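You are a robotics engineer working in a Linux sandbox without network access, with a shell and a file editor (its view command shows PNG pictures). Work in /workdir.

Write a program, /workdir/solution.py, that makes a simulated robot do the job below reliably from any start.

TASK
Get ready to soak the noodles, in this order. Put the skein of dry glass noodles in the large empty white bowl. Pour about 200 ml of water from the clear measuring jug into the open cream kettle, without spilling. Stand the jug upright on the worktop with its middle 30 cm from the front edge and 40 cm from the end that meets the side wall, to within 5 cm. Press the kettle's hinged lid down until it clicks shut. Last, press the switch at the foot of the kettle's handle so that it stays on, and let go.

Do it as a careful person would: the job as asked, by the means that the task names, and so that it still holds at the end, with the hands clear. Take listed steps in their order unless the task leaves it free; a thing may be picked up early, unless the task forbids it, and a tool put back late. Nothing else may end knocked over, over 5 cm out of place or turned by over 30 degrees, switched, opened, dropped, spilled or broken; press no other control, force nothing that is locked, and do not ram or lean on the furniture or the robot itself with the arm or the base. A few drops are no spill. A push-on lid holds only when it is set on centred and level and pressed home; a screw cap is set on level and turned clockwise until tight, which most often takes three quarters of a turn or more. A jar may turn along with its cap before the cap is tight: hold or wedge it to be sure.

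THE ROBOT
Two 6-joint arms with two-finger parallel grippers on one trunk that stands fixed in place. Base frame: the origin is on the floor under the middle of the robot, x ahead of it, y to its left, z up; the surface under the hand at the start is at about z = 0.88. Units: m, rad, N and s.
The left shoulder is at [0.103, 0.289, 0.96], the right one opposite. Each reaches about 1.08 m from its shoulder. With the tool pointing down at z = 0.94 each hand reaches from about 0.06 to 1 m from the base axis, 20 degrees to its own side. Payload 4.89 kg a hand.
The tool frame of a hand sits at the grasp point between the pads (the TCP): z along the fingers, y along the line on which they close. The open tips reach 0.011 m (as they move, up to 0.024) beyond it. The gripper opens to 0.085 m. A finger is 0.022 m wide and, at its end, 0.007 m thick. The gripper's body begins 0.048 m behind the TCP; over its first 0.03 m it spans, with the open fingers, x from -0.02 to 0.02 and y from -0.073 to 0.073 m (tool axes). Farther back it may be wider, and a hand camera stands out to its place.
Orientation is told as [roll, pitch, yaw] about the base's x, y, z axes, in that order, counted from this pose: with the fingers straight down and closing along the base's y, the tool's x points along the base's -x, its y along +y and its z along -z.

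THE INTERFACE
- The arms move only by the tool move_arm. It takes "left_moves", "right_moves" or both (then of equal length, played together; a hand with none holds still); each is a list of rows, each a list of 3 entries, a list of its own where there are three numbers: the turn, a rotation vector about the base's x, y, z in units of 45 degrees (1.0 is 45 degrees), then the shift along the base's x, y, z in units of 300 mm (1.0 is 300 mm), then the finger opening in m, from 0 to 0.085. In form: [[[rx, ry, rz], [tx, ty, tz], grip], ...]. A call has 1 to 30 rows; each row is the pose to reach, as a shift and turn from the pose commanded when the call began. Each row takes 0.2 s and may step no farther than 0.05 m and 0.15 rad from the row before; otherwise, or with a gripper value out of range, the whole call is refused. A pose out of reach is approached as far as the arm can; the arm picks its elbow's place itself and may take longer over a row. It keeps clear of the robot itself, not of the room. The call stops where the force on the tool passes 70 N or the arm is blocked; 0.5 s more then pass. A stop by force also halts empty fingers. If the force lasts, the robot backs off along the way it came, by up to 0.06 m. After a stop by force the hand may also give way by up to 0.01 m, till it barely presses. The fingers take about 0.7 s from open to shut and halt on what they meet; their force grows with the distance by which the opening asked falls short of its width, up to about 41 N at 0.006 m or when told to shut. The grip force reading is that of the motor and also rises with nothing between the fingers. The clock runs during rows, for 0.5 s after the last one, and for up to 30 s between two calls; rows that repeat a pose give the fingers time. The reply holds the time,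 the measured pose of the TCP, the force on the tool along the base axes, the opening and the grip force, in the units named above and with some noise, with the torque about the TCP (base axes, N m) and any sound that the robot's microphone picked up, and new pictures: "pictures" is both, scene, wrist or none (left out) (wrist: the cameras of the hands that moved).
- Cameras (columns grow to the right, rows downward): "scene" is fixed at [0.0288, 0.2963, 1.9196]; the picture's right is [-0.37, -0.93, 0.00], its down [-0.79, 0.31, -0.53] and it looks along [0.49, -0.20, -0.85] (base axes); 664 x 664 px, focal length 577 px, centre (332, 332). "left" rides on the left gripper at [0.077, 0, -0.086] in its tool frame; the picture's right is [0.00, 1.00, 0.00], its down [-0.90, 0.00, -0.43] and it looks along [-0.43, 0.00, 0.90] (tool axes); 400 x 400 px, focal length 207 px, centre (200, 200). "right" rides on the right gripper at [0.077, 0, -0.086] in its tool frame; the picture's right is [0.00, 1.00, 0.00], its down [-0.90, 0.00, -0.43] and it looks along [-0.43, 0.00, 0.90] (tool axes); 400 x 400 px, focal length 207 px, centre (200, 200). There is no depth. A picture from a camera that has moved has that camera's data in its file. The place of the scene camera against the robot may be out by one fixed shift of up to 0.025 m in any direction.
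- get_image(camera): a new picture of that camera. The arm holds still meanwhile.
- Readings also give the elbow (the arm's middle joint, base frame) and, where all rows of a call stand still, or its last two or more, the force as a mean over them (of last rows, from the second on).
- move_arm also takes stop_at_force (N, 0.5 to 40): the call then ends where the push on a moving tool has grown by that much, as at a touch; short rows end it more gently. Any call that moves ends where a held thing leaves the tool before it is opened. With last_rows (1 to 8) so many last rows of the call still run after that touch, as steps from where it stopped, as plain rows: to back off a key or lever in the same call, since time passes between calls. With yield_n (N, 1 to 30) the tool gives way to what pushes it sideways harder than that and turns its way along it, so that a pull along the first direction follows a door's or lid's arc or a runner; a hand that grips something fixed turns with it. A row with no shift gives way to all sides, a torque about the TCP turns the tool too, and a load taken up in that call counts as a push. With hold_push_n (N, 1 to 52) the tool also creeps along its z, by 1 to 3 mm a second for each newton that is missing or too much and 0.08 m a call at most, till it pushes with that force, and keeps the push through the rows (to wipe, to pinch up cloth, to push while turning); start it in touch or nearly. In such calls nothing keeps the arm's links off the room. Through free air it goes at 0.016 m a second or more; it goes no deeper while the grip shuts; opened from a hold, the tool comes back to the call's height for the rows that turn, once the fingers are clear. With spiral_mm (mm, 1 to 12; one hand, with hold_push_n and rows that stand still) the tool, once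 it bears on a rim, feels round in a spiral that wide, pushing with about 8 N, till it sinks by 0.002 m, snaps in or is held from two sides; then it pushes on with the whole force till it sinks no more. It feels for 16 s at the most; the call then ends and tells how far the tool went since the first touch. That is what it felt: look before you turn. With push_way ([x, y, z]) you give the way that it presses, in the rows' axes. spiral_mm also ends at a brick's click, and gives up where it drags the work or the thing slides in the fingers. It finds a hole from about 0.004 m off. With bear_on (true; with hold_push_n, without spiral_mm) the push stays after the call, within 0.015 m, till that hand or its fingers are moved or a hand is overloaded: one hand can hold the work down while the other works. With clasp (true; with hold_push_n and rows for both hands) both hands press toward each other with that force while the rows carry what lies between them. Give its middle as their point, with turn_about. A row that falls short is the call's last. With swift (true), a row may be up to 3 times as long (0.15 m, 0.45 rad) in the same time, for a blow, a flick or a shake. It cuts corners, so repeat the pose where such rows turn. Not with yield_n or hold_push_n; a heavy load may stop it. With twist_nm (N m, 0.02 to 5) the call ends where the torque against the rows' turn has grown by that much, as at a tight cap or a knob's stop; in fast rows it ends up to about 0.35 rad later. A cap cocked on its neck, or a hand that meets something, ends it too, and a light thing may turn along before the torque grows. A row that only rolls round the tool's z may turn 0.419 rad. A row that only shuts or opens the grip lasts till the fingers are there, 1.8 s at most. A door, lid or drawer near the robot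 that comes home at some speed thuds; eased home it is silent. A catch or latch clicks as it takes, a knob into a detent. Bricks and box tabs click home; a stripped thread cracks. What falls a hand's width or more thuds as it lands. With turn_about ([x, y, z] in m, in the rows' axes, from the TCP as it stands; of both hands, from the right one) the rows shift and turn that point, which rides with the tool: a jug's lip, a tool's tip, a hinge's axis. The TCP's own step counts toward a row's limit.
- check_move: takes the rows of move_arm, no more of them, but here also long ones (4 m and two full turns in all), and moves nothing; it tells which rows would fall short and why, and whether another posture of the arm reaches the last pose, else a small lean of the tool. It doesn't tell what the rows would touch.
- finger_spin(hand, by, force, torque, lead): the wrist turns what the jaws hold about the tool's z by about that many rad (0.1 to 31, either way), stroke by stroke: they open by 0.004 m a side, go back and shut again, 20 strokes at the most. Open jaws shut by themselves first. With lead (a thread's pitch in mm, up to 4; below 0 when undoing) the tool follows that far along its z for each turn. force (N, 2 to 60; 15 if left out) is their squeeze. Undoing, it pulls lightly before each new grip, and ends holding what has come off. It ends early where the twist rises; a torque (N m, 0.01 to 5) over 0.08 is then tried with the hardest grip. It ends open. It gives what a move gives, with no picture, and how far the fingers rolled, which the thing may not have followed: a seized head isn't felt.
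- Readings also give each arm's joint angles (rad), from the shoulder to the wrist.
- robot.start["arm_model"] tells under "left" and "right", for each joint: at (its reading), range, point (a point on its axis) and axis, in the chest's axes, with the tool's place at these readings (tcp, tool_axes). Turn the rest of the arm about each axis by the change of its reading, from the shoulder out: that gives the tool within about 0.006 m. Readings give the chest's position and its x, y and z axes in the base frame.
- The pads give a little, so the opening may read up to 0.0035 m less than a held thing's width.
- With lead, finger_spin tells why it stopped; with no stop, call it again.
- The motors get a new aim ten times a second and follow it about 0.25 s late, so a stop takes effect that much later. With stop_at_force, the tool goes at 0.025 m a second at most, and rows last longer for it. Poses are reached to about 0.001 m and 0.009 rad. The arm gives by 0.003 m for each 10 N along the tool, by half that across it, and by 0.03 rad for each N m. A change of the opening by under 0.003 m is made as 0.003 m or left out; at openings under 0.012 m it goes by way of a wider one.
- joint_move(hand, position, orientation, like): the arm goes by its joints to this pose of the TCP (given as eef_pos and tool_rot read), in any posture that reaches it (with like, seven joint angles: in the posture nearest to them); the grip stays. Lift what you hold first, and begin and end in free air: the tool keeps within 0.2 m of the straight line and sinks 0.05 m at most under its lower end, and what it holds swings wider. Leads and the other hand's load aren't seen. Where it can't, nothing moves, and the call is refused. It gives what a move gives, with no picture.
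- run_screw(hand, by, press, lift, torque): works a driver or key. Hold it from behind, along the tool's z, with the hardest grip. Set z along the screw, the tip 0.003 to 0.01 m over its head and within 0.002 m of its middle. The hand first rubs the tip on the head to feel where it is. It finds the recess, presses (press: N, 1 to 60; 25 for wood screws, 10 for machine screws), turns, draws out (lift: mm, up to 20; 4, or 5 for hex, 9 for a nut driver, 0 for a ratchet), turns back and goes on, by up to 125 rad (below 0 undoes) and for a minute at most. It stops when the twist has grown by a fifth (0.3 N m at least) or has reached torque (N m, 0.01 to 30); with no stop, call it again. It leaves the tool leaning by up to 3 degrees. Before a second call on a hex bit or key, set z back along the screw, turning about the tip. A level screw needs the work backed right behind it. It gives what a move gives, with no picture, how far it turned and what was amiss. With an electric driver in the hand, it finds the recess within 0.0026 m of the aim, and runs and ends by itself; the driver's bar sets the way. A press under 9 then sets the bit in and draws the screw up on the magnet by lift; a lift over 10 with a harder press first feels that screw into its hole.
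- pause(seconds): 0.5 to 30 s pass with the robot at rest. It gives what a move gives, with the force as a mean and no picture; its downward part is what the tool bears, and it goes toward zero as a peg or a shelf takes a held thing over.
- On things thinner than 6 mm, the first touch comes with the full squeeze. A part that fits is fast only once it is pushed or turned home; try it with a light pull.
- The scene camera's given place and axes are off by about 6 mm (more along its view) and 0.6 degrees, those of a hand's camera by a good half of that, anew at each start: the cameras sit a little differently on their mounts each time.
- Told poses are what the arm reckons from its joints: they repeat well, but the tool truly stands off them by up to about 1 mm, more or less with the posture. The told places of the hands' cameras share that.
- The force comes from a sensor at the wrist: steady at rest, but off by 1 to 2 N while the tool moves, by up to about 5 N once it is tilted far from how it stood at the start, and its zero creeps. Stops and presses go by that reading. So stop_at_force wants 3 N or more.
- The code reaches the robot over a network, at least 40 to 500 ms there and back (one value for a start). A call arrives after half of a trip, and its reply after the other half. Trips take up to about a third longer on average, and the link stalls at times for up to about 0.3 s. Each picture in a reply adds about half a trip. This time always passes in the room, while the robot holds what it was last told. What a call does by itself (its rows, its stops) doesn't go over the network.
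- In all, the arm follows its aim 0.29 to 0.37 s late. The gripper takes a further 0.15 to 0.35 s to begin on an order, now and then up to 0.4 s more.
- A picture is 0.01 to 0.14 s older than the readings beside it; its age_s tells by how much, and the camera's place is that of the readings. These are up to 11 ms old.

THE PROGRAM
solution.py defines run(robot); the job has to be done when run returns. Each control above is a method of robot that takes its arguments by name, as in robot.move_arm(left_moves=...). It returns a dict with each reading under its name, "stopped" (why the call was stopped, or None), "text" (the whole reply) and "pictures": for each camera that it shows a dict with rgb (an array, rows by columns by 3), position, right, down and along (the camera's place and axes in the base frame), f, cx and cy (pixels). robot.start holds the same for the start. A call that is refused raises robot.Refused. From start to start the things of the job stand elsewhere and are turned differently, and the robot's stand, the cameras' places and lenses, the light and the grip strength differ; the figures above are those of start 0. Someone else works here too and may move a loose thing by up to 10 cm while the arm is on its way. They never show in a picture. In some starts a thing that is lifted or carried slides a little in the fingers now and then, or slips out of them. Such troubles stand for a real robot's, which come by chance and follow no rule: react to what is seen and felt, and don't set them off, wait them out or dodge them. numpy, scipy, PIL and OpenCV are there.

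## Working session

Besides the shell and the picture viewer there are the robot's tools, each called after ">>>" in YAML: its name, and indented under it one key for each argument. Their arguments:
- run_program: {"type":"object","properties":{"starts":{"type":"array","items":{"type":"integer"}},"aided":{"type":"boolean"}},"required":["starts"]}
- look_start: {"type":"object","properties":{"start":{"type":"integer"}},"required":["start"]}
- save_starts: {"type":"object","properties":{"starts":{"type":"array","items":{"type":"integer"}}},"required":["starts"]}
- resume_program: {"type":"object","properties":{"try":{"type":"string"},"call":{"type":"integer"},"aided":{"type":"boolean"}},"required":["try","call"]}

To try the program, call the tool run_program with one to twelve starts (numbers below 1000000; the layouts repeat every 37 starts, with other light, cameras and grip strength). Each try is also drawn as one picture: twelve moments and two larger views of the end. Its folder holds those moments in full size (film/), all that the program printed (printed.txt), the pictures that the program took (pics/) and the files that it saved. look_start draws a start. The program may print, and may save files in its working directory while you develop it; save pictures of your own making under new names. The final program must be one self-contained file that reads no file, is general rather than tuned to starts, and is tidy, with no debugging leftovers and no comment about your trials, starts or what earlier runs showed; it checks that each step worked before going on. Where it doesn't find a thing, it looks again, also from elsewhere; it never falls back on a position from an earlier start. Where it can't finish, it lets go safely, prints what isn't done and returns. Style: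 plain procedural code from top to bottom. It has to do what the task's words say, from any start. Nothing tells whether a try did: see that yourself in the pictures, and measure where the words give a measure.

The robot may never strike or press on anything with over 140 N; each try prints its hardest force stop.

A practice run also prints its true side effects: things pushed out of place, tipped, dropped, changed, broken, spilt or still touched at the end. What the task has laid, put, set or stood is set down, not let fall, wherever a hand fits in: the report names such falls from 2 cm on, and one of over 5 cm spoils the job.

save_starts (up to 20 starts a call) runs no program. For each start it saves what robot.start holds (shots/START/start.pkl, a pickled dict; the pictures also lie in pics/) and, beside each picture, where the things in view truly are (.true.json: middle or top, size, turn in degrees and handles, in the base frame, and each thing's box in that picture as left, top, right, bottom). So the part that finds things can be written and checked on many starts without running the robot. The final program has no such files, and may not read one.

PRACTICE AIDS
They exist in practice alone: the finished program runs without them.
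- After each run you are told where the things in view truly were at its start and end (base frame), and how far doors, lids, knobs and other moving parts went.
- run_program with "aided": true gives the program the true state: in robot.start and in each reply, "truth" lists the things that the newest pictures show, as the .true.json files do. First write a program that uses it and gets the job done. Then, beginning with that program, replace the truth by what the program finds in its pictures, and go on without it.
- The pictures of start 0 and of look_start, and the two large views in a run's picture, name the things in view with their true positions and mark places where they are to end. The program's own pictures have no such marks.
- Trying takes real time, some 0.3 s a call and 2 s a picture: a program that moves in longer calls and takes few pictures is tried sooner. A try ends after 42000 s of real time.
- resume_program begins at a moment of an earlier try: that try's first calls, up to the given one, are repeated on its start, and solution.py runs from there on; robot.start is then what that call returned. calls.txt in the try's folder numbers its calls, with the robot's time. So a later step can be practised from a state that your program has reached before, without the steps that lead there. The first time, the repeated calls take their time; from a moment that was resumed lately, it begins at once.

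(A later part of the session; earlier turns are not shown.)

```bash
cd /workdir && mkdir -p dev && cat > dev/tab.py <<'E'
import json,glob,os,pickle,numpy as np
ss=sorted(int(s) for s in os.listdir('shots'))
T={}
for s in ss:
    t={}
    for c in ['scene','left','right']:
        for x in json.load(open(f'shots/{s}/pics/000_{c}.true.json'))['things']:
            t.setdefault(x['name'],x)
    T[s]=t
names=set(n for t in T.values() for n in t)
print(names)
for n in sorted(names):
    print(n)
    for s in ss:
        x=T[s].get(n)
        if x: print('  ',s,{k:v for k,v in x.items() if k not in('name','box','moves','tilt')})
E
python3 dev/tab.py
```

```text
{'kettle lid', 'skein of dry glass noodles', 'measuring jug', 'soaking bowl', 'worktop left of the sink', 'kettle', 'kitchen scale tare button', 'kettle switch'}
kettle
   0 {'centre': [0.925, 0.367, 0.994], 'size': [0.219, 0.156, 0.196], 'yaw': -70.0, 'foot_top_z': [0.896, 1.092], 'handles': [[0.957, 0.279, 1.009]]}
   1 {'centre': [0.925, 0.317, 0.994], 'size': [0.219, 0.156, 0.196], 'yaw': -70.0, 'foot_top_z': [0.896, 1.092], 'handles': [[0.957, 0.229, 1.009]]}
   2 {'centre': [0.975, 0.317, 0.994], 'size': [0.219, 0.156, 0.196], 'yaw': -70.0, 'foot_top_z': [0.896, 1.092], 'handles': [[1.007, 0.229, 1.009]]}
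   3 {'centre': [1.025, 0.317, 0.994], 'size': [0.219, 0.156, 0.196], 'yaw': -70.0, 'foot_top_z': [0.896, 1.092], 'handles': [[1.057, 0.229, 1.009]]}
   4 {'centre': [0.925, 0.317, 0.994], 'size': [0.219, 0.156, 0.196], 'yaw': -70.0, 'foot_top_z': [0.896, 1.092], 'handles': [[0.957, 0.229, 1.009]]}
   5 {'centre': [1.025, 0.317, 0.994], 'size': [0.219, 0.156, 0.196], 'yaw': -70.0, 'foot_top_z': [0.896, 1.092], 'handles': [[1.057, 0.229, 1.009]]}
   6 {'centre': [0.925, 0.317, 0.994], 'size': [0.219, 0.156, 0.196], 'yaw': -70.0, 'foot_top_z': [0.896, 1.092], 'handles': [[0.957, 0.229, 1.009]]}
   7 {'centre': [0.975, 0.317, 0.994], 'size': [0.219, 0.156, 0.196], 'yaw': -70.0, 'foot_top_z': [0.896, 1.092], 'handles': [[1.007, 0.229, 1.009]]}
   8 {'centre': [0.925, 0.317, 0.994], 'size': [0.219, 0.156, 0.196], 'yaw': -70.0, 'foot_top_z': [0.896, 1.092], 'handles': [[0.957, 0.229, 1.009]]}
   9 {'centre': [0.925, 0.317, 0.994], 'size': [0.219, 0.156, 0.196], 'yaw': -70.0, 'foot_top_z': [0.896, 1.092], 'handles': [[0.957, 0.229, 1.009]]}
   10 {'centre': [0.975, 0.317, 0.994], 'size': [0.219, 0.156, 0.196], 'yaw': -70.0, 'foot_top_z': [0.896, 1.092], 'handles': [[1.007, 0.229, 1.009]]}
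   11 {'centre': [0.925, 0.317, 0.994], 'size': [0.219, 0.156, 0.196], 'yaw': -70.0, 'foot_top_z': [0.896, 1.092], 'handles': [[0.957, 0.229, 1.009]]}
   12 {'centre': [0.975, 0.317, 0.994], 'size': [0.219, 0.156, 0.196], 'yaw': -70.0, 'foot_top_z': [0.896, 1.092], 'handles': [[1.007, 0.229, 1.009]]}
   14 {'centre': [1.025, 0.317, 0.994], 'size': [0.219, 0.156, 0.196], 'yaw': -70.0, 'foot_top_z': [0.896, 1.092], 'handles': [[1.057, 0.229, 1.009]]}
   15 {'centre': [0.925, 0.317, 0.994], 'size': [0.219, 0.156, 0.196], 'yaw': -70.0, 'foot_top_z': [0.896, 1.092], 'handles': [[0.957, 0.229, 1.009]]}
   16 {'centre': [0.925, 0.317, 0.994], 'size': [0.219, 0.156, 0.196], 'yaw': -70.0, 'foot_top_z': [0.896, 1.092], 'handles': [[0.957, 0.229, 1.009]]}
   17 {'centre': [0.925, 0.317, 0.994], 'size': [0.219, 0.156, 0.196], 'yaw': -70.0, 'foot_top_z': [0.896, 1.092], 'handles': [[0.957, 0.229, 1.009]]}
   18 {'centre': [1.025, 0.317, 0.994], 'size': [0.219, 0.156, 0.196], 'yaw': -70.0, 'foot_top_z': [0.896, 1.092], 'handles': [[1.057, 0.229, 1.009]]}
   19 {'centre': [0.925, 0.317, 0.994], 'size': [0.219, 0.156, 0.196], 'yaw': -70.0, 'foot_top_z': [0.896, 1.092], 'handles': [[0.957, 0.229, 1.009]]}
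   21 {'centre': [0.925, 0.367, 0.994], 'size': [0.219, 0.156, 0.196], 'yaw': -70.0, 'foot_top_z': [0.896, 1.092], 'handles': [[0.957, 0.279, 1.009]]}
   22 {'centre': [0.975, 0.367, 0.994], 'size': [0.219, 0.156, 0.196], 'yaw': -70.0, 'foot_top_z': [0.896, 1.092], 'handles': [[1.007, 0.279, 1.009]]}
   23 {'centre': [0.925, 0.367, 0.994], 'size': [0.219, 0.156, 0.196], 'yaw': -70.0, 'foot_top_z': [0.896, 1.092], 'handles': [[0.957, 0.279, 1.009]]}
   24 {'centre': [0.925, 0.317, 0.994], 'size': [0.219, 0.156, 0.196], 'yaw': -70.0, 'foot_top_z': [0.896, 1.092], 'handles': [[0.957, 0.229, 1.009]]}
   25 {'centre': [0.925, 0.367, 0.994], 'size': [0.219, 0.156, 0.196], 'yaw': -70.0, 'foot_top_z': [0.896, 1.092], 'handles': [[0.957, 0.279, 1.009]]}
   26 {'centre': [0.975, 0.317, 0.994], 'size': [0.219, 0.156, 0.196], 'yaw': -70.0, 'foot_top_z': [0.896, 1.092], 'handles': [[1.007, 0.229, 1.009]]}
   27 {'centre': [0.975, 0.317, 0.994], 'size': [0.219, 0.156, 0.196], 'yaw': -70.0, 'foot_top_z': [0.896, 1.092], 'handles': [[1.007, 0.229, 1.009]]}
   28 {'centre': [1.025, 0.317, 0.994], 'size': [0.219, 0.156, 0.196], 'yaw': -70.0, 'foot_top_z': [0.896, 1.092], 'handles': [[1.057, 0.229, 1.009]]}
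   29 {'centre': [0.925, 0.367, 0.994], 'size': [0.219, 0.156, 0.196], 'yaw': -70.0, 'foot_top_z': [0.896, 1.092], 'handles': [[0.957, 0.279, 1.009]]}
   30 {'centre': [0.975, 0.317, 0.994], 'size': [0.219, 0.156, 0.196], 'yaw': -70.0, 'foot_top_z': [0.896, 1.092], 'handles': [[1.007, 0.229, 1.009]]}
   31 {'centre': [0.925, 0.367, 0.994], 'size': [0.219, 0.156, 0.196], 'yaw': -70.0, 'foot_top_z': [0.896, 1.092], 'handles': [[0.957, 0.279, 1.009]]}
   32 {'centre': [0.975, 0.367, 0.994], 'size': [0.219, 0.156, 0.196], 'yaw': -70.0, 'foot_top_z': [0.896, 1.092], 'handles': [[1.007, 0.279, 1.009]]}
   33 {'centre': [0.925, 0.317, 0.994], 'size': [0.219, 0.156, 0.196], 'yaw': -70.0, 'foot_top_z': [0.896, 1.092], 'handles': [[0.957, 0.229, 1.009]]}
   34 {'centre': [0.925, 0.317, 0.994], 'size': [0.219, 0.156, 0.196], 'yaw': -70.0, 'foot_top_z': [0.896, 1.092], 'handles': [[0.957, 0.229, 1.009]]}
   35 {'centre': [0.925, 0.317, 0.994], 'size': [0.219, 0.156, 0.196], 'yaw': -70.0, 'foot_top_z': [0.896, 1.092], 'handles': [[0.957, 0.229, 1.009]]}
   36 {'centre': [0.975, 0.317, 0.994], 'size': [0.219, 0.156, 0.196], 'yaw': -70.0, 'foot_top_z': [0.896, 1.092], 'handles': [[1.007, 0.229, 1.009]]}
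kettle lid
   0 {'centre': [0.933, 0.347, 1.152], 'handles': [[0.939, 0.327, 1.172]], 'axis': [0.94, 0.34, 0.0], 'pivot': [0.935, 0.339, 1.095], 'now': 82.0, 'shut_open': [0.0, 82.0]}
   1 {'centre': [0.933, 0.297, 1.152], 'handles': [[0.939, 0.277, 1.172]], 'axis': [0.94, 0.34, 0.0], 'pivot': [0.935, 0.289, 1.095], 'now': 82.0, 'shut_open': [0.0, 82.0]}
   2 {'centre': [0.983, 0.297, 1.152], 'handles': [[0.989, 0.277, 1.172]], 'axis': [0.94, 0.34, 0.0], 'pivot': [0.985, 0.289, 1.095], 'now': 82.0, 'shut_open': [0.0, 82.0]}
   3 {'centre': [1.033, 0.297, 1.152], 'handles': [[1.039, 0.277, 1.172]], 'axis': [0.94, 0.34, 0.0], 'pivot': [1.035, 0.289, 1.095], 'now': 82.0, 'shut_open': [0.0, 82.0]}
   4 {'centre': [0.933, 0.297, 1.152], 'handles': [[0.939, 0.277, 1.172]], 'axis': [0.94, 0.34, 0.0], 'pivot': [0.935, 0.289, 1.095], 'now': 82.0, 'shut_open': [0.0, 82.0]}
   5 {'centre': [1.033, 0.297, 1.152], 'handles': [[1.039, 0.277, 1.172]], 'axis': [0.94, 0.34, 0.0], 'pivot': [1.035, 0.289, 1.095], 'now': 82.0, 'shut_open': [0.0, 82.0]}
   6 {'centre': [0.933, 0.297, 1.152], 'handles': [[0.939, 0.277, 1.172]], 'axis': [0.94, 0.34, 0.0], 'pivot': [0.935, 0.289, 1.095], 'now': 82.0, 'shut_open': [0.0, 82.0]}
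   7 {'centre': [0.983, 0.297, 1.152], 'handles': [[0.989, 0.277, 1.172]], 'axis': [0.94, 0.34, 0.0], 'pivot': [0.985, 0.289, 1.095], 'now': 82.0, 'shut_open': [0.0, 82.0]}
   8 {'centre': [0.933, 0.297, 1.152], 'handles': [[0.939, 0.277, 1.172]], 'axis': [0.94, 0.34, 0.0], 'pivot': [0.935, 0.289, 1.095], 'now': 82.0, 'shut_open': [0.0, 82.0]}
   9 {'centre': [0.933, 0.297, 1.152], 'handles': [[0.939, 0.277, 1.172]], 'axis': [0.94, 0.34, 0.0], 'pivot': [0.935, 0.289, 1.095], 'now': 82.0, 'shut_open': [0.0, 82.0]}
   10 {'centre': [0.983, 0.297, 1.152], 'handles': [[0.989, 0.277, 1.172]], 'axis': [0.94, 0.34, 0.0], 'pivot': [0.985, 0.289, 1.095], 'now': 82.0, 'shut_open': [0.0, 82.0]}
   11 {'centre': [0.933, 0.297, 1.152], 'handles': [[0.939, 0.277, 1.172]], 'axis': [0.94, 0.34, 0.0], 'pivot': [0.935, 0.289, 1.095], 'now': 82.0, 'shut_open': [0.0, 82.0]}
   12 {'centre': [0.983, 0.297, 1.152], 'handles': [[0.989, 0.277, 1.172]], 'axis': [0.94, 0.34, 0.0], 'pivot': [0.985, 0.289, 1.095], 'now': 82.0, 'shut_open': [0.0, 82.0]}
   14 {'centre': [1.033, 0.297, 1.152], 'handles': [[1.039, 0.277, 1.172]], 'axis': [0.94, 0.34, 0.0], 'pivot': [1.035, 0.289, 1.095], 'now': 82.0, 'shut_open': [0.0, 82.0]}
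   15 {'centre': [0.933, 0.297, 1.152], 'handles': [[0.939, 0.277, 1.172]], 'axis': [0.94, 0.34, 0.0], 'pivot': [0.935, 0.289, 1.095], 'now': 82.0, 'shut_open': [0.0, 82.0]}
   16 {'centre': [0.933, 0.297, 1.152], 'handles': [[0.939, 0.277, 1.172]], 'axis': [0.94, 0.34, 0.0], 'pivot': [0.935, 0.289, 1.095], 'now': 82.0, 'shut_open': [0.0, 82.0]}
   17 {'centre': [0.933, 0.297, 1.152], 'handles': [[0.939, 0.277, 1.172]], 'axis': [0.94, 0.34, 0.0], 'pivot': [0.935, 0.289, 1.095], 'now': 82.0, 'shut_open': [0.0, 82.0]}
   18 {'centre': [1.033, 0.297, 1.152], 'handles': [[1.039, 0.277, 1.172]], 'axis': [0.94, 0.34, 0.0], 'pivot': [1.035, 0.289, 1.095], 'now': 82.0, 'shut_open': [0.0, 82.0]}
   19 {'centre': [0.933, 0.297, 1.152], 'handles': [[0.939, 0.277, 1.172]], 'axis': [0.94, 0.34, 0.0], 'pivot': [0.935, 0.289, 1.095], 'now': 82.0, 'shut_open': [0.0, 82.0]}
   21 {'centre': [0.933, 0.347, 1.152], 'handles': [[0.939, 0.327, 1.172]], 'axis': [0.94, 0.34, 0.0], 'pivot': [0.935, 0.339, 1.095], 'now': 82.0, 'shut_open': [0.0, 82.0]}
   22 {'centre': [0.983, 0.347, 1.152], 'handles': [[0.989, 0.327, 1.172]], 'axis': [0.94, 0.34, 0.0], 'pivot': [0.985, 0.339, 1.095], 'now': 82.0, 'shut_open': [0.0, 82.0]}
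   23 {'centre': [0.933, 0.347, 1.152], 'handles': [[0.939, 0.327, 1.172]], 'axis': [0.94, 0.34, 0.0], 'pivot': [0.935, 0.339, 1.095], 'now': 82.0, 'shut_open': [0.0, 82.0]}
   24 {'centre': [0.933, 0.297, 1.152], 'handles': [[0.939, 0.277, 1.172]], 'axis': [0.94, 0.34, 0.0], 'pivot': [0.935, 0.289, 1.095], 'now': 82.0, 'shut_open': [0.0, 82.0]}
   25 {'centre': [0.933, 0.347, 1.152], 'handles': [[0.939, 0.327, 1.172]], 'axis': [0.94, 0.34, 0.0], 'pivot': [0.935, 0.339, 1.095], 'now': 82.0, 'shut_open': [0.0, 82.0]}
   26 {'centre': [0.983, 0.297, 1.152], 'handles': [[0.989, 0.277, 1.172]], 'axis': [0.94, 0.34, 0.0], 'pivot': [0.985, 0.289, 1.095], 'now': 82.0, 'shut_open': [0.0, 82.0]}
   27 {'centre': [0.983, 0.297, 1.152], 'handles': [[0.989, 0.277, 1.172]], 'axis': [0.94, 0.34, 0.0], 'pivot': [0.985, 0.289, 1.095], 'now': 82.0, 'shut_open': [0.0, 82.0]}
   28 {'centre': [1.033, 0.297, 1.152], 'handles': [[1.039, 0.277, 1.172]], 'axis': [0.94, 0.34, 0.0], 'pivot': [1.035, 0.289, 1.095], 'now': 82.0, 'shut_open': [0.0, 82.0]}
   29 {'centre': [0.933, 0.347, 1.152], 'handles': [[0.939, 0.327, 1.172]], 'axis': [0.94, 0.34, 0.0], 'pivot': [0.935, 0.339, 1.095], 'now': 82.0, 'shut_open': [0.0, 82.0]}
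   30 {'centre': [0.983, 0.297, 1.152], 'handles': [[0.989, 0.277, 1.172]], 'axis': [0.94, 0.34, 0.0], 'pivot': [0.985, 0.289, 1.095], 'now': 82.0, 'shut_open': [0.0, 82.0]}
   31 {'centre': [0.933, 0.347, 1.152], 'handles': [[0.939, 0.327, 1.172]], 'axis': [0.94, 0.34, 0.0], 'pivot': [0.935, 0.339, 1.095], 'now': 82.0, 'shut_open': [0.0, 82.0]}
   32 {'centre': [0.983, 0.347, 1.152], 'handles': [[0.989, 0.327, 1.172]], 'axis': [0.94, 0.34, 0.0], 'pivot': [0.985, 0.339, 1.095], 'now': 82.0, 'shut_open': [0.0, 82.0]}
   33 {'centre': [0.933, 0.297, 1.152], 'handles': [[0.939, 0.277, 1.172]], 'axis': [0.94, 0.34, 0.0], 'pivot': [0.935, 0.289, 1.095], 'now': 82.0, 'shut_open': [0.0, 82.0]}
   34 {'centre': [0.933, 0.297, 1.152], 'handles': [[0.939, 0.277, 1.172]], 'axis': [0.94, 0.34, 0.0], 'pivot': [0.935, 0.289, 1.095], 'now': 82.0, 'shut_open': [0.0, 82.0]}
   35 {'centre': [0.933, 0.297, 1.152], 'handles': [[0.939, 0.277, 1.172]], 'axis': [0.94, 0.34, 0.0], 'pivot': [0.935, 0.289, 1.095], 'now': 82.0, 'shut_open': [0.0, 82.0]}
   36 {'centre': [0.983, 0.297, 1.152], 'handles': [[0.989, 0.277, 1.172]], 'axis': [0.94, 0.34, 0.0], 'pivot': [0.985, 0.289, 1.095], 'now': 82.0, 'shut_open': [0.0, 82.0]}
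kettle switch
   0 {'centre': [0.842, 0.312, 0.918], 'handles': [[0.839, 0.308, 0.922]], 'axis': [0.76, -0.64, 0.0], 'pivot': [0.867, 0.341, 0.918], 'now': 0.0, 'shut_open': [0.0, 14.0]}
   1 {'centre': [0.842, 0.262, 0.918], 'handles': [[0.839, 0.258, 0.922]], 'axis': [0.76, -0.64, 0.0], 'pivot': [0.867, 0.291, 0.918], 'now': 0.0, 'shut_open': [0.0, 14.0]}
   2 {'centre': [0.892, 0.262, 0.918], 'handles': [[0.889, 0.258, 0.922]], 'axis': [0.76, -0.64, 0.0], 'pivot': [0.917, 0.291, 0.918], 'now': 0.0, 'shut_open': [0.0, 14.0]}
   3 {'centre': [0.942, 0.262, 0.918], 'handles': [[0.939, 0.258, 0.922]], 'axis': [0.76, -0.64, 0.0], 'pivot': [0.967, 0.291, 0.918], 'now': 0.0, 'shut_open': [0.0, 14.0]}
   4 {'centre': [0.842, 0.262, 0.918], 'handles': [[0.839, 0.258, 0.922]], 'axis': [0.76, -0.64, 0.0], 'pivot': [0.867, 0.291, 0.918], 'now': 0.0, 'shut_open': [0.0, 14.0]}
   5 {'centre': [0.942, 0.262, 0.918], 'handles': [[0.939, 0.258, 0.922]], 'axis': [0.76, -0.64, 0.0], 'pivot': [0.967, 0.291, 0.918], 'now': 0.0, 'shut_open': [0.0, 14.0]}
   6 {'centre': [0.842, 0.262, 0.918], 'handles': [[0.839, 0.258, 0.922]], 'axis': [0.76, -0.64, 0.0], 'pivot': [0.867, 0.292, 0.918], 'now': 0.0, 'shut_open': [0.0, 14.0]}
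   7 {'centre': [0.892, 0.262, 0.918], 'handles': [[0.889, 0.258, 0.922]], 'axis': [0.76, -0.64, 0.0], 'pivot': [0.917, 0.291, 0.918], 'now': 0.0, 'shut_open': [0.0, 14.0]}
   8 {'centre': [0.842, 0.262, 0.918], 'handles': [[0.839, 0.258, 0.922]], 'axis': [0.76, -0.64, 0.0], 'pivot': [0.867, 0.291, 0.918], 'now': 0.0, 'shut_open': [0.0, 14.0]}
   9 {'centre': [0.842, 0.262, 0.918], 'handles': [[0.839, 0.258, 0.922]], 'axis': [0.76, -0.64, 0.0], 'pivot': [0.867, 0.291, 0.918], 'now': 0.0, 'shut_open': [0.0, 14.0]}
   10 {'centre': [0.892, 0.262, 0.918], 'handles': [[0.889, 0.258, 0.922]], 'axis': [0.76, -0.64, 0.0], 'pivot': [0.917, 0.291, 0.918], 'now': 0.0, 'shut_open': [0.0, 14.0]}
   11 {'centre': [0.842, 0.262, 0.918], 'handles': [[0.839, 0.258, 0.922]], 'axis': [0.76, -0.64, 0.0], 'pivot': [0.867, 0.292, 0.918], 'now': 0.0, 'shut_open': [0.0, 14.0]}
   12 {'centre': [0.892, 0.262, 0.918], 'handles': [[0.889, 0.258, 0.922]], 'axis': [0.76, -0.64, 0.0], 'pivot': [0.917, 0.292, 0.918], 'now': 0.0, 'shut_open': [0.0, 14.0]}
   14 {'centre': [0.942, 0.262, 0.918], 'handles': [[0.939, 0.258, 0.922]], 'axis': [0.76, -0.64, 0.0], 'pivot': [0.967, 0.291, 0.918], 'now': 0.0, 'shut_open': [0.0, 14.0]}
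   15 {'centre': [0.842, 0.262, 0.918], 'handles': [[0.839, 0.258, 0.922]], 'axis': [0.76, -0.64, 0.0], 'pivot': [0.867, 0.291, 0.918], 'now': 0.0, 'shut_open': [0.0, 14.0]}
   16 {'centre': [0.842, 0.262, 0.918], 'handles': [[0.839, 0.258, 0.922]], 'axis': [0.76, -0.64, 0.0], 'pivot': [0.867, 0.292, 0.918], 'now': 0.0, 'shut_open': [0.0, 14.0]}
   17 {'centre': [0.842, 0.262, 0.918], 'handles': [[0.839, 0.258, 0.922]], 'axis': [0.76, -0.64, 0.0], 'pivot': [0.867, 0.291, 0.918], 'now': 0.0, 'shut_open': [0.0, 14.0]}
   18 {'centre': [0.942, 0.262, 0.918], 'handles': [[0.939, 0.258, 0.922]], 'axis': [0.76, -0.64, 0.0], 'pivot': [0.967, 0.291, 0.918], 'now': 0.0, 'shut_open': [0.0, 14.0]}
   19 {'centre': [0.842, 0.262, 0.918], 'handles': [[0.839, 0.258, 0.922]], 'axis': [0.76, -0.64, 0.0], 'pivot': [0.867, 0.291, 0.918], 'now': 0.0, 'shut_open': [0.0, 14.0]}
   21 {'centre': [0.842, 0.312, 0.918], 'handles': [[0.839, 0.308, 0.922]], 'axis': [0.76, -0.64, 0.0], 'pivot': [0.867, 0.341, 0.918], 'now': 0.0, 'shut_open': [0.0, 14.0]}
< truncated lines 95-115 >
...25], 'handles': [[0.588, 0.224, 0.96]]}
   3 {'centre': [0.602, 0.067, 0.952], 'size': [0.173, 0.12, 0.145], 'yaw': 153.0, 'foot_top_z': [0.88, 1.025], 'handles': [[0.53, 0.104, 0.96]]}
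   4 {'centre': [0.519, 0.095, 0.952], 'size': [0.173, 0.12, 0.145], 'yaw': 84.0, 'foot_top_z': [0.88, 1.025], 'handles': [[0.527, 0.175, 0.96]]}
   5 {'centre': [0.618, 0.018, 0.952], 'size': [0.173, 0.12, 0.145], 'yaw': 111.0, 'foot_top_z': [0.88, 1.025], 'handles': [[0.588, 0.093, 0.96]]}
   6 {'centre': [0.445, 0.259, 0.952], 'size': [0.173, 0.12, 0.145], 'yaw': -91.0, 'foot_top_z': [0.88, 1.025], 'handles': [[0.443, 0.179, 0.96]]}
   7 {'centre': [0.431, 0.088, 0.952], 'size': [0.173, 0.12, 0.145], 'yaw': 109.0, 'foot_top_z': [0.88, 1.025], 'handles': [[0.405, 0.164, 0.96]]}
   8 {'centre': [0.529, -0.008, 0.952], 'size': [0.173, 0.12, 0.145], 'yaw': 80.0, 'foot_top_z': [0.88, 1.025], 'handles': [[0.543, 0.072, 0.96]]}
   9 {'centre': [0.486, 0.036, 0.952], 'size': [0.173, 0.12, 0.145], 'yaw': -90.0, 'foot_top_z': [0.88, 1.025], 'handles': [[0.486, -0.044, 0.96]]}
   10 {'centre': [0.448, 0.167, 0.952], 'size': [0.173, 0.12, 0.145], 'yaw': -24.0, 'foot_top_z': [0.88, 1.025], 'handles': [[0.522, 0.134, 0.96]]}
   11 {'centre': [0.407, 0.114, 0.952], 'size': [0.173, 0.12, 0.145], 'yaw': 100.0, 'foot_top_z': [0.88, 1.025], 'handles': [[0.393, 0.194, 0.96]]}
   12 {'centre': [0.412, 0.313, 0.952], 'size': [0.173, 0.12, 0.145], 'yaw': -72.0, 'foot_top_z': [0.88, 1.025], 'handles': [[0.437, 0.236, 0.96]]}
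   14 {'centre': [0.523, 0.156, 0.952], 'size': [0.173, 0.12, 0.145], 'yaw': -69.0, 'foot_top_z': [0.88, 1.025], 'handles': [[0.552, 0.081, 0.96]]}
   15 {'centre': [0.354, 0.065, 0.952], 'size': [0.173, 0.12, 0.145], 'yaw': -33.0, 'foot_top_z': [0.88, 1.025], 'handles': [[0.422, 0.021, 0.96]]}
   16 {'centre': [0.5, 0.107, 0.952], 'size': [0.173, 0.12, 0.145], 'yaw': 116.0, 'foot_top_z': [0.88, 1.025], 'handles': [[0.464, 0.179, 0.96]]}
   17 {'centre': [0.47, 0.085, 0.952], 'size': [0.173, 0.12, 0.145], 'yaw': 57.0, 'foot_top_z': [0.88, 1.025], 'handles': [[0.514, 0.152, 0.96]]}
   18 {'centre': [0.54, 0.012, 0.952], 'size': [0.173, 0.12, 0.145], 'yaw': -179.0, 'foot_top_z': [0.88, 1.025], 'handles': [[0.46, 0.01, 0.96]]}
   19 {'centre': [0.393, 0.1, 0.952], 'size': [0.173, 0.12, 0.145], 'yaw': -41.0, 'foot_top_z': [0.88, 1.025], 'handles': [[0.454, 0.048, 0.96]]}
   21 {'centre': [0.592, 0.263, 0.952], 'size': [0.173, 0.12, 0.145], 'yaw': 0.0, 'foot_top_z': [0.88, 1.025], 'handles': [[0.672, 0.263, 0.96]]}
   22 {'centre': [0.44, 0.021, 0.952], 'size': [0.173, 0.12, 0.145], 'yaw': -133.0, 'foot_top_z': [0.88, 1.025], 'handles': [[0.385, -0.038, 0.96]]}
   23 {'centre': [0.46, 0.28, 0.952], 'size': [0.173, 0.12, 0.145], 'yaw': -11.0, 'foot_top_z': [0.88, 1.025], 'handles': [[0.539, 0.266, 0.96]]}
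   24 {'centre': [0.428, 0.049, 0.952], 'size': [0.173, 0.12, 0.145], 'yaw': -4.0, 'foot_top_z': [0.88, 1.025], 'handles': [[0.508, 0.043, 0.96]]}
   25 {'centre': [0.477, 0.117, 0.952], 'size': [0.173, 0.12, 0.145], 'yaw': 53.0, 'foot_top_z': [0.88, 1.025], 'handles': [[0.525, 0.181, 0.96]]}
   26 {'centre': [0.521, 0.152, 0.952], 'size': [0.173, 0.12, 0.145], 'yaw': -127.0, 'foot_top_z': [0.88, 1.025], 'handles': [[0.472, 0.088, 0.96]]}
   27 {'centre': [0.432, 0.328, 0.952], 'size': [0.173, 0.12, 0.145], 'yaw': 75.0, 'foot_top_z': [0.88, 1.025], 'handles': [[0.452, 0.406, 0.96]]}
   28 {'centre': [0.614, 0.071, 0.952], 'size': [0.173, 0.12, 0.145], 'yaw': -78.0, 'foot_top_z': [0.88, 1.025], 'handles': [[0.632, -0.008, 0.96]]}
   29 {'centre': [0.496, 0.304, 0.952], 'size': [0.173, 0.12, 0.145], 'yaw': -80.0, 'foot_top_z': [0.88, 1.025], 'handles': [[0.51, 0.225, 0.96]]}
   30 {'centre': [0.566, 0.227, 0.952], 'size': [0.173, 0.12, 0.145], 'yaw': -74.0, 'foot_top_z': [0.88, 1.025], 'handles': [[0.588, 0.15, 0.96]]}
   31 {'centre': [0.5, 0.257, 0.952], 'size': [0.173, 0.12, 0.145], 'yaw': 90.0, 'foot_top_z': [0.88, 1.025], 'handles': [[0.501, 0.337, 0.96]]}
   32 {'centre': [0.351, 0.133, 0.952], 'size': [0.173, 0.12, 0.145], 'yaw': -82.0, 'foot_top_z': [0.88, 1.025], 'handles': [[0.362, 0.053, 0.96]]}
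   33 {'centre': [0.474, 0.232, 0.952], 'size': [0.173, 0.12, 0.145], 'yaw': 70.0, 'foot_top_z': [0.88, 1.025], 'handles': [[0.502, 0.307, 0.96]]}
   34 {'centre': [0.491, 0.306, 0.952], 'size': [0.173, 0.12, 0.145], 'yaw': -107.0, 'foot_top_z': [0.88, 1.025], 'handles': [[0.467, 0.229, 0.96]]}
   35 {'centre': [0.453, 0.162, 0.952], 'size': [0.173, 0.12, 0.145], 'yaw': -165.0, 'foot_top_z': [0.88, 1.025], 'handles': [[0.375, 0.142, 0.96]]}
   36 {'centre': [0.517, 0.02, 0.952], 'size': [0.173, 0.12, 0.145], 'yaw': 154.0, 'foot_top_z': [0.88, 1.025], 'handles': [[0.444, 0.055, 0.96]]}
skein of dry glass noodles
   0 {'centre': [0.348, 0.353, 0.895], 'size': [0.1, 0.056, 0.03], 'yaw': 150.0, 'foot_top_z': [0.88, 0.91]}
   1 {'centre': [0.592, 0.178, 0.895], 'size': [0.1, 0.056, 0.03], 'yaw': -15.0, 'foot_top_z': [0.88, 0.91]}
   2 {'centre': [0.481, 0.325, 0.895], 'size': [0.1, 0.056, 0.03], 'yaw': -32.0, 'foot_top_z': [0.88, 0.91]}
   3 {'centre': [0.45, 0.248, 0.895], 'size': [0.1, 0.056, 0.03], 'yaw': -50.0, 'foot_top_z': [0.88, 0.91]}
   4 {'centre': [0.372, 0.121, 0.895], 'size': [0.1, 0.056, 0.03], 'yaw': -82.0, 'foot_top_z': [0.88, 0.91]}
   5 {'centre': [0.449, 0.306, 0.895], 'size': [0.1, 0.056, 0.03], 'yaw': -118.0, 'foot_top_z': [0.88, 0.91]}
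   6 {'centre': [0.313, 0.241, 0.895], 'size': [0.1, 0.056, 0.03], 'yaw': 134.0, 'foot_top_z': [0.88, 0.91]}
   7 {'centre': [0.414, 0.282, 0.895], 'size': [0.1, 0.056, 0.03], 'yaw': -12.0, 'foot_top_z': [0.88, 0.91]}
   8 {'centre': [0.406, 0.267, 0.895], 'size': [0.1, 0.056, 0.03], 'yaw': -112.0, 'foot_top_z': [0.88, 0.91]}
   9 {'centre': [0.403, 0.218, 0.895], 'size': [0.1, 0.056, 0.03], 'yaw': -16.0, 'foot_top_z': [0.88, 0.91]}
   10 {'centre': [0.42, 0.324, 0.895], 'size': [0.1, 0.056, 0.03], 'yaw': -90.0, 'foot_top_z': [0.88, 0.91]}
   11 {'centre': [0.357, 0.324, 0.895], 'size': [0.1, 0.056, 0.03], 'yaw': 141.0, 'foot_top_z': [0.88, 0.91]}
   12 {'centre': [0.341, 0.114, 0.895], 'size': [0.1, 0.056, 0.03], 'yaw': 80.0, 'foot_top_z': [0.88, 0.91]}
   14 {'centre': [0.521, 0.32, 0.895], 'size': [0.1, 0.056, 0.03], 'yaw': -164.0, 'foot_top_z': [0.88, 0.91]}
   15 {'centre': [0.354, 0.248, 0.895], 'size': [0.1, 0.056, 0.03], 'yaw': -100.0, 'foot_top_z': [0.88, 0.91]}
   16 {'centre': [0.343, 0.314, 0.895], 'size': [0.1, 0.056, 0.03], 'yaw': 99.0, 'foot_top_z': [0.88, 0.91]}
   17 {'centre': [0.317, 0.274, 0.895], 'size': [0.1, 0.056, 0.03], 'yaw': -134.0, 'foot_top_z': [0.88, 0.91]}
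   18 {'centre': [0.509, 0.215, 0.895], 'size': [0.1, 0.056, 0.03], 'yaw': 150.0, 'foot_top_z': [0.88, 0.91]}
   19 {'centre': [0.416, 0.292, 0.895], 'size': [0.1, 0.056, 0.03], 'yaw': 107.0, 'foot_top_z': [0.88, 0.91]}
   21 {'centre': [0.435, 0.358, 0.895], 'size': [0.1, 0.056, 0.03], 'yaw': -101.0, 'foot_top_z': [0.88, 0.91]}
   22 {'centre': [0.468, 0.337, 0.895], 'size': [0.1, 0.056, 0.03], 'yaw': 133.0, 'foot_top_z': [0.88, 0.91]}
   23 {'centre': [0.309, 0.161, 0.895], 'size': [0.1, 0.056, 0.03], 'yaw': -4.0, 'foot_top_z': [0.88, 0.91]}
   24 {'centre': [0.325, 0.282, 0.895], 'size': [0.1, 0.056, 0.03], 'yaw': 22.0, 'foot_top_z': [0.88, 0.91]}
   25 {'centre': [0.532, 0.322, 0.895], 'size': [0.1, 0.056, 0.03], 'yaw': -8.0, 'foot_top_z': [0.88, 0.91]}
   26 {'centre': [0.35, 0.284, 0.895], 'size': [0.1, 0.056, 0.03], 'yaw': 74.0, 'foot_top_z': [0.88, 0.91]}
   27 {'centre': [0.42, 0.07, 0.895], 'size': [0.1, 0.056, 0.03], 'yaw': 128.0, 'foot_top_z': [0.88, 0.91]}
   28 {'centre': [0.434, 0.272, 0.895], 'size': [0.1, 0.056, 0.03], 'yaw': 105.0, 'foot_top_z': [0.88, 0.91]}
   29 {'centre': [0.316, 0.298, 0.895], 'size': [0.1, 0.056, 0.03], 'yaw': 66.0, 'foot_top_z': [0.88, 0.91]}
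   30 {'centre': [0.338, 0.312, 0.895], 'size': [0.1, 0.056, 0.03], 'yaw': -179.0, 'foot_top_z': [0.88, 0.91]}
   31 {'centre': [0.368, 0.227, 0.895], 'size': [0.1, 0.056, 0.03], 'yaw': -21.0, 'foot_top_z': [0.88, 0.91]}
   32 {'centre': [0.476, 0.312, 0.895], 'size': [0.1, 0.056, 0.03], 'yaw': -105.0, 'foot_top_z': [0.88, 0.91]}
   33 {'centre': [0.29, 0.326, 0.895], 'size': [0.1, 0.056, 0.03], 'yaw': 160.0, 'foot_top_z': [0.88, 0.91]}
   34 {'centre': [0.417, 0.119, 0.895], 'size': [0.1, 0.056, 0.03], 'yaw': -172.0, 'foot_top_z': [0.88, 0.91]}
   35 {'centre': [0.53, 0.329, 0.895], 'size': [0.1, 0.056, 0.03], 'yaw': 36.0, 'foot_top_z': [0.88, 0.91]}
   36 {'centre': [0.36, 0.245, 0.895], 'size': [0.1, 0.056, 0.03], 'yaw': 102.0, 'foot_top_z': [0.88, 0.91]}
soaking bowl
   0 {'centre': [0.334, -0.258, 0.922], 'size': [0.19, 0.187, 0.085], 'yaw': 4.0, 'foot_top_z': [0.88, 0.965]}
   1 {'centre': [0.445, -0.26, 0.922], 'size': [0.19, 0.187, 0.085], 'yaw': 169.0, 'foot_top_z': [0.88, 0.965]}
   2 {'centre': [0.488, -0.23, 0.922], 'size': [0.19, 0.187, 0.085], 'yaw': -66.0, 'foot_top_z': [0.88, 0.965]}
   3 {'centre': [0.461, -0.206, 0.922], 'size': [0.19, 0.187, 0.085], 'yaw': -86.0, 'foot_top_z': [0.88, 0.965]}
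   4 {'centre': [0.461, -0.296, 0.922], 'size': [0.19, 0.187, 0.085], 'yaw': 63.0, 'foot_top_z': [0.88, 0.965]}
   5 {'centre': [0.493, -0.276, 0.922], 'size': [0.19, 0.187, 0.085], 'yaw': 119.0, 'foot_top_z': [0.88, 0.965]}
   6 {'centre': [0.328, -0.15, 0.922], 'size': [0.19, 0.187, 0.085], 'yaw': 12.0, 'foot_top_z': [0.88, 0.965]}
   7 {'centre': [0.438, -0.302, 0.922], 'size': [0.19, 0.187, 0.085], 'yaw': -106.0, 'foot_top_z': [0.88, 0.965]}
   8 {'centre': [0.355, -0.303, 0.922], 'size': [0.19, 0.187, 0.085], 'yaw': 89.0, 'foot_top_z': [0.88, 0.965]}
   9 {'centre': [0.473, -0.333, 0.922], 'size': [0.19, 0.187, 0.085], 'yaw': -83.0, 'foot_top_z': [0.88, 0.965]}
   10 {'centre': [0.53, -0.054, 0.922], 'size': [0.19, 0.187, 0.085], 'yaw': -86.0, 'foot_top_z': [0.88, 0.965]}
   11 {'centre': [0.336, -0.131, 0.922], 'size': [0.19, 0.187, 0.085], 'yaw': -163.0, 'foot_top_z': [0.88, 0.965]}
   12 {'centre': [0.411, -0.154, 0.922], 'size': [0.19, 0.187, 0.085], 'yaw': 145.0, 'foot_top_z': [0.88, 0.965]}
   14 {'centre': [0.469, -0.145, 0.922], 'size': [0.19, 0.187, 0.085], 'yaw': -20.0, 'foot_top_z': [0.88, 0.965]}
   15 {'centre': [0.358, -0.366, 0.922], 'size': [0.19, 0.187, 0.085], 'yaw': 74.0, 'foot_top_z': [0.88, 0.965]}
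   16 {'centre': [0.437, -0.135, 0.922], 'size': [0.19, 0.187, 0.085], 'yaw': -74.0, 'foot_top_z': [0.88, 0.965]}
   17 {'centre': [0.431, -0.159, 0.922], 'size': [0.19, 0.187, 0.085], 'yaw': -81.0, 'foot_top_z': [0.88, 0.965]}
   18 {'centre': [0.489, -0.21, 0.922], 'size': [0.19, 0.187, 0.085], 'yaw': 61.0, 'foot_top_z': [0.88, 0.965]}
   19 {'centre': [0.405, -0.176, 0.922], 'size': [0.19, 0.187, 0.085], 'yaw': -107.0, 'foot_top_z': [0.88, 0.965]}
   21 {'centre': [0.441, -0.143, 0.922], 'size': [0.19, 0.187, 0.085], 'yaw': -89.0, 'foot_top_z': [0.88, 0.965]}
   22 {'centre': [0.502, -0.247, 0.922], 'size': [0.19, 0.187, 0.085], 'yaw': -137.0, 'foot_top_z': [0.88, 0.965]}
   23 {'centre': [0.343, -0.089, 0.922], 'size': [0.19, 0.187, 0.085], 'yaw': 75.0, 'foot_top_z': [0.88, 0.965]}
   24 {'centre': [0.444, -0.365, 0.922], 'size': [0.19, 0.187, 0.085], 'yaw': -124.0, 'foot_top_z': [0.88, 0.965]}
   25 {'centre': [0.456, -0.223, 0.922], 'size': [0.19, 0.187, 0.085], 'yaw': -116.0, 'foot_top_z': [0.88, 0.965]}
   26 {'centre': [0.529, -0.286, 0.922], 'size': [0.19, 0.187, 0.085], 'yaw': 154.0, 'foot_top_z': [0.88, 0.965]}
   27 {'centre': [0.446, -0.14, 0.922], 'size': [0.19, 0.187, 0.085], 'yaw': -77.0, 'foot_top_z': [0.88, 0.965]}
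   28 {'centre': [0.441, -0.194, 0.922], 'size': [0.19, 0.187, 0.085], 'yaw': -110.0, 'foot_top_z': [0.88, 0.965]}
   29 {'centre': [0.371, -0.03, 0.922], 'size': [0.19, 0.187, 0.085], 'yaw': 90.0, 'foot_top_z': [0.88, 0.965]}
   30 {'centre': [0.462, -0.115, 0.922], 'size': [0.19, 0.187, 0.085], 'yaw': 6.0, 'foot_top_z': [0.88, 0.965]}
   31 {'centre': [0.341, -0.041, 0.922], 'size': [0.19, 0.187, 0.085], 'yaw': -66.0, 'foot_top_z': [0.88, 0.965]}
   32 {'centre': [0.478, -0.081, 0.922], 'size': [0.19, 0.187, 0.085], 'yaw': -93.0, 'foot_top_z': [0.88, 0.965]}
   33 {'centre': [0.409, -0.168, 0.922], 'size': [0.19, 0.187, 0.085], 'yaw': 95.0, 'foot_top_z': [0.88, 0.965]}
   34 {'centre': [0.385, -0.134, 0.922], 'size': [0.19, 0.187, 0.085], 'yaw': 94.0, 'foot_top_z': [0.88, 0.965]}
   35 {'centre': [0.385, -0.29, 0.922], 'size': [0.19, 0.187, 0.085], 'yaw': 39.0, 'foot_top_z': [0.88, 0.965]}
   36 {'centre': [0.552, -0.438, 0.922], 'size': [0.19, 0.187, 0.085], 'yaw': -32.0, 'foot_top_z': [0.88, 0.965]}
worktop left of the sink
   0 {'top': [0.45, -0.05, 0.88], 'size': [0.84, 0.32], 'yaw': -90.0}
   1 {'top': [0.45, -0.1, 0.88], 'size': [0.84, 0.32], 'yaw': -90.0}
   2 {'top': [0.5, -0.1, 0.88], 'size': [0.84, 0.32], 'yaw': -90.0}
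   3 {'top': [0.55, -0.1, 0.88], 'size': [0.84, 0.32], 'yaw': -90.0}
   4 {'top': [0.45, -0.1, 0.88], 'size': [0.84, 0.32], 'yaw': -90.0}
   5 {'top': [0.55, -0.1, 0.88], 'size': [0.84, 0.32], 'yaw': -90.0}
   6 {'top': [0.45, -0.1, 0.88], 'size': [0.84, 0.32], 'yaw': -90.0}
   7 {'top': [0.5, -0.1, 0.88], 'size': [0.84, 0.32], 'yaw': -90.0}
   8 {'top': [0.45, -0.1, 0.88], 'size': [0.84, 0.32], 'yaw': -90.0}
   9 {'top': [0.45, -0.1, 0.88], 'size': [0.84, 0.32], 'yaw': -90.0}
   10 {'top': [0.5, -0.1, 0.88], 'size': [0.84, 0.32], 'yaw': -90.0}
   11 {'top': [0.45, -0.1, 0.88], 'size': [0.84, 0.32], 'yaw': -90.0}
   12 {'top': [0.5, -0.1, 0.88], 'size': [0.84, 0.32], 'yaw': -90.0}
   14 {'top': [0.55, -0.1, 0.88], 'size': [0.84, 0.32], 'yaw': -90.0}
   15 {'top': [0.45, -0.1, 0.88], 'size': [0.84, 0.32], 'yaw': -90.0}
   16 {'top': [0.45, -0.1, 0.88], 'size': [0.84, 0.32], 'yaw': -90.0}
   17 {'top': [0.45, -0.1, 0.88], 'size': [0.84, 0.32], 'yaw': -90.0}
   18 {'top': [0.55, -0.1, 0.88], 'size': [0.84, 0.32], 'yaw': -90.0}
   19 {'top': [0.45, -0.1, 0.88], 'size': [0.84, 0.32], 'yaw': -90.0}
   21 {'top': [0.45, -0.05, 0.88], 'size': [0.84, 0.32], 'yaw': -90.0}
   22 {'top': [0.5, -0.05, 0.88], 'size': [0.84, 0.32], 'yaw': -90.0}
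   23 {'top': [0.45, -0.05, 0.88], 'size': [0.84, 0.32], 'yaw': -90.0}
   24 {'top': [0.45, -0.1, 0.88], 'size': [0.84, 0.32], 'yaw': -90.0}
   25 {'top': [0.45, -0.05, 0.88], 'size': [0.84, 0.32], 'yaw': -90.0}
   26 {'top': [0.5, -0.1, 0.88], 'size': [0.84, 0.32], 'yaw': -90.0}
   27 {'top': [0.5, -0.1, 0.88], 'size': [0.84, 0.32], 'yaw': -90.0}
   28 {'top': [0.55, -0.1, 0.88], 'size': [0.84, 0.32], 'yaw': -90.0}
   29 {'top': [0.45, -0.05, 0.88], 'size': [0.84, 0.32], 'yaw': -90.0}
   30 {'top': [0.5, -0.1, 0.88], 'size': [0.84, 0.32], 'yaw': -90.0}
   31 {'top': [0.45, -0.05, 0.88], 'size': [0.84, 0.32], 'yaw': -90.0}
   32 {'top': [0.5, -0.05, 0.88], 'size': [0.84, 0.32], 'yaw': -90.0}
   34 {'top': [0.45, -0.1, 0.88], 'size': [0.84, 0.32], 'yaw': -90.0}
   35 {'top': [0.45, -0.1, 0.88], 'size': [0.84, 0.32], 'yaw': -90.0}
   36 {'top': [0.5, -0.1, 0.88], 'size': [0.84, 0.32], 'yaw': -90.0}
```

```bash
cd /workdir && cat > dev/mont.py <<'E'
import sys,os,pickle,numpy as np,cv2
from PIL import Image
ss=sorted(int(s) for s in os.listdir('shots'))
for k in range(0,len(ss),9):
    ims=[]
    for s in ss[k:k+9]:
        d=pickle.load(open(f'shots/{s}/start.pkl','rb'))
        im=d['pictures']['scene']['rgb'].copy()
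        im=cv2.resize(im,(600,600),interpolation=cv2.INTER_AREA)
        cv2.putText(im,str(s),(10,30),0,1,(255,0,0),2)
        ims.append(im)
    while len(ims)<9: ims.append(np.zeros_like(ims[0]))
    Image.fromarray(np.vstack([np.hstack(ims[i:i+3]) for i in (0,3,6)])).save(f'dev/m{k//9}.png')
E
python3 dev/mont.py
```

```text
(no output)
```

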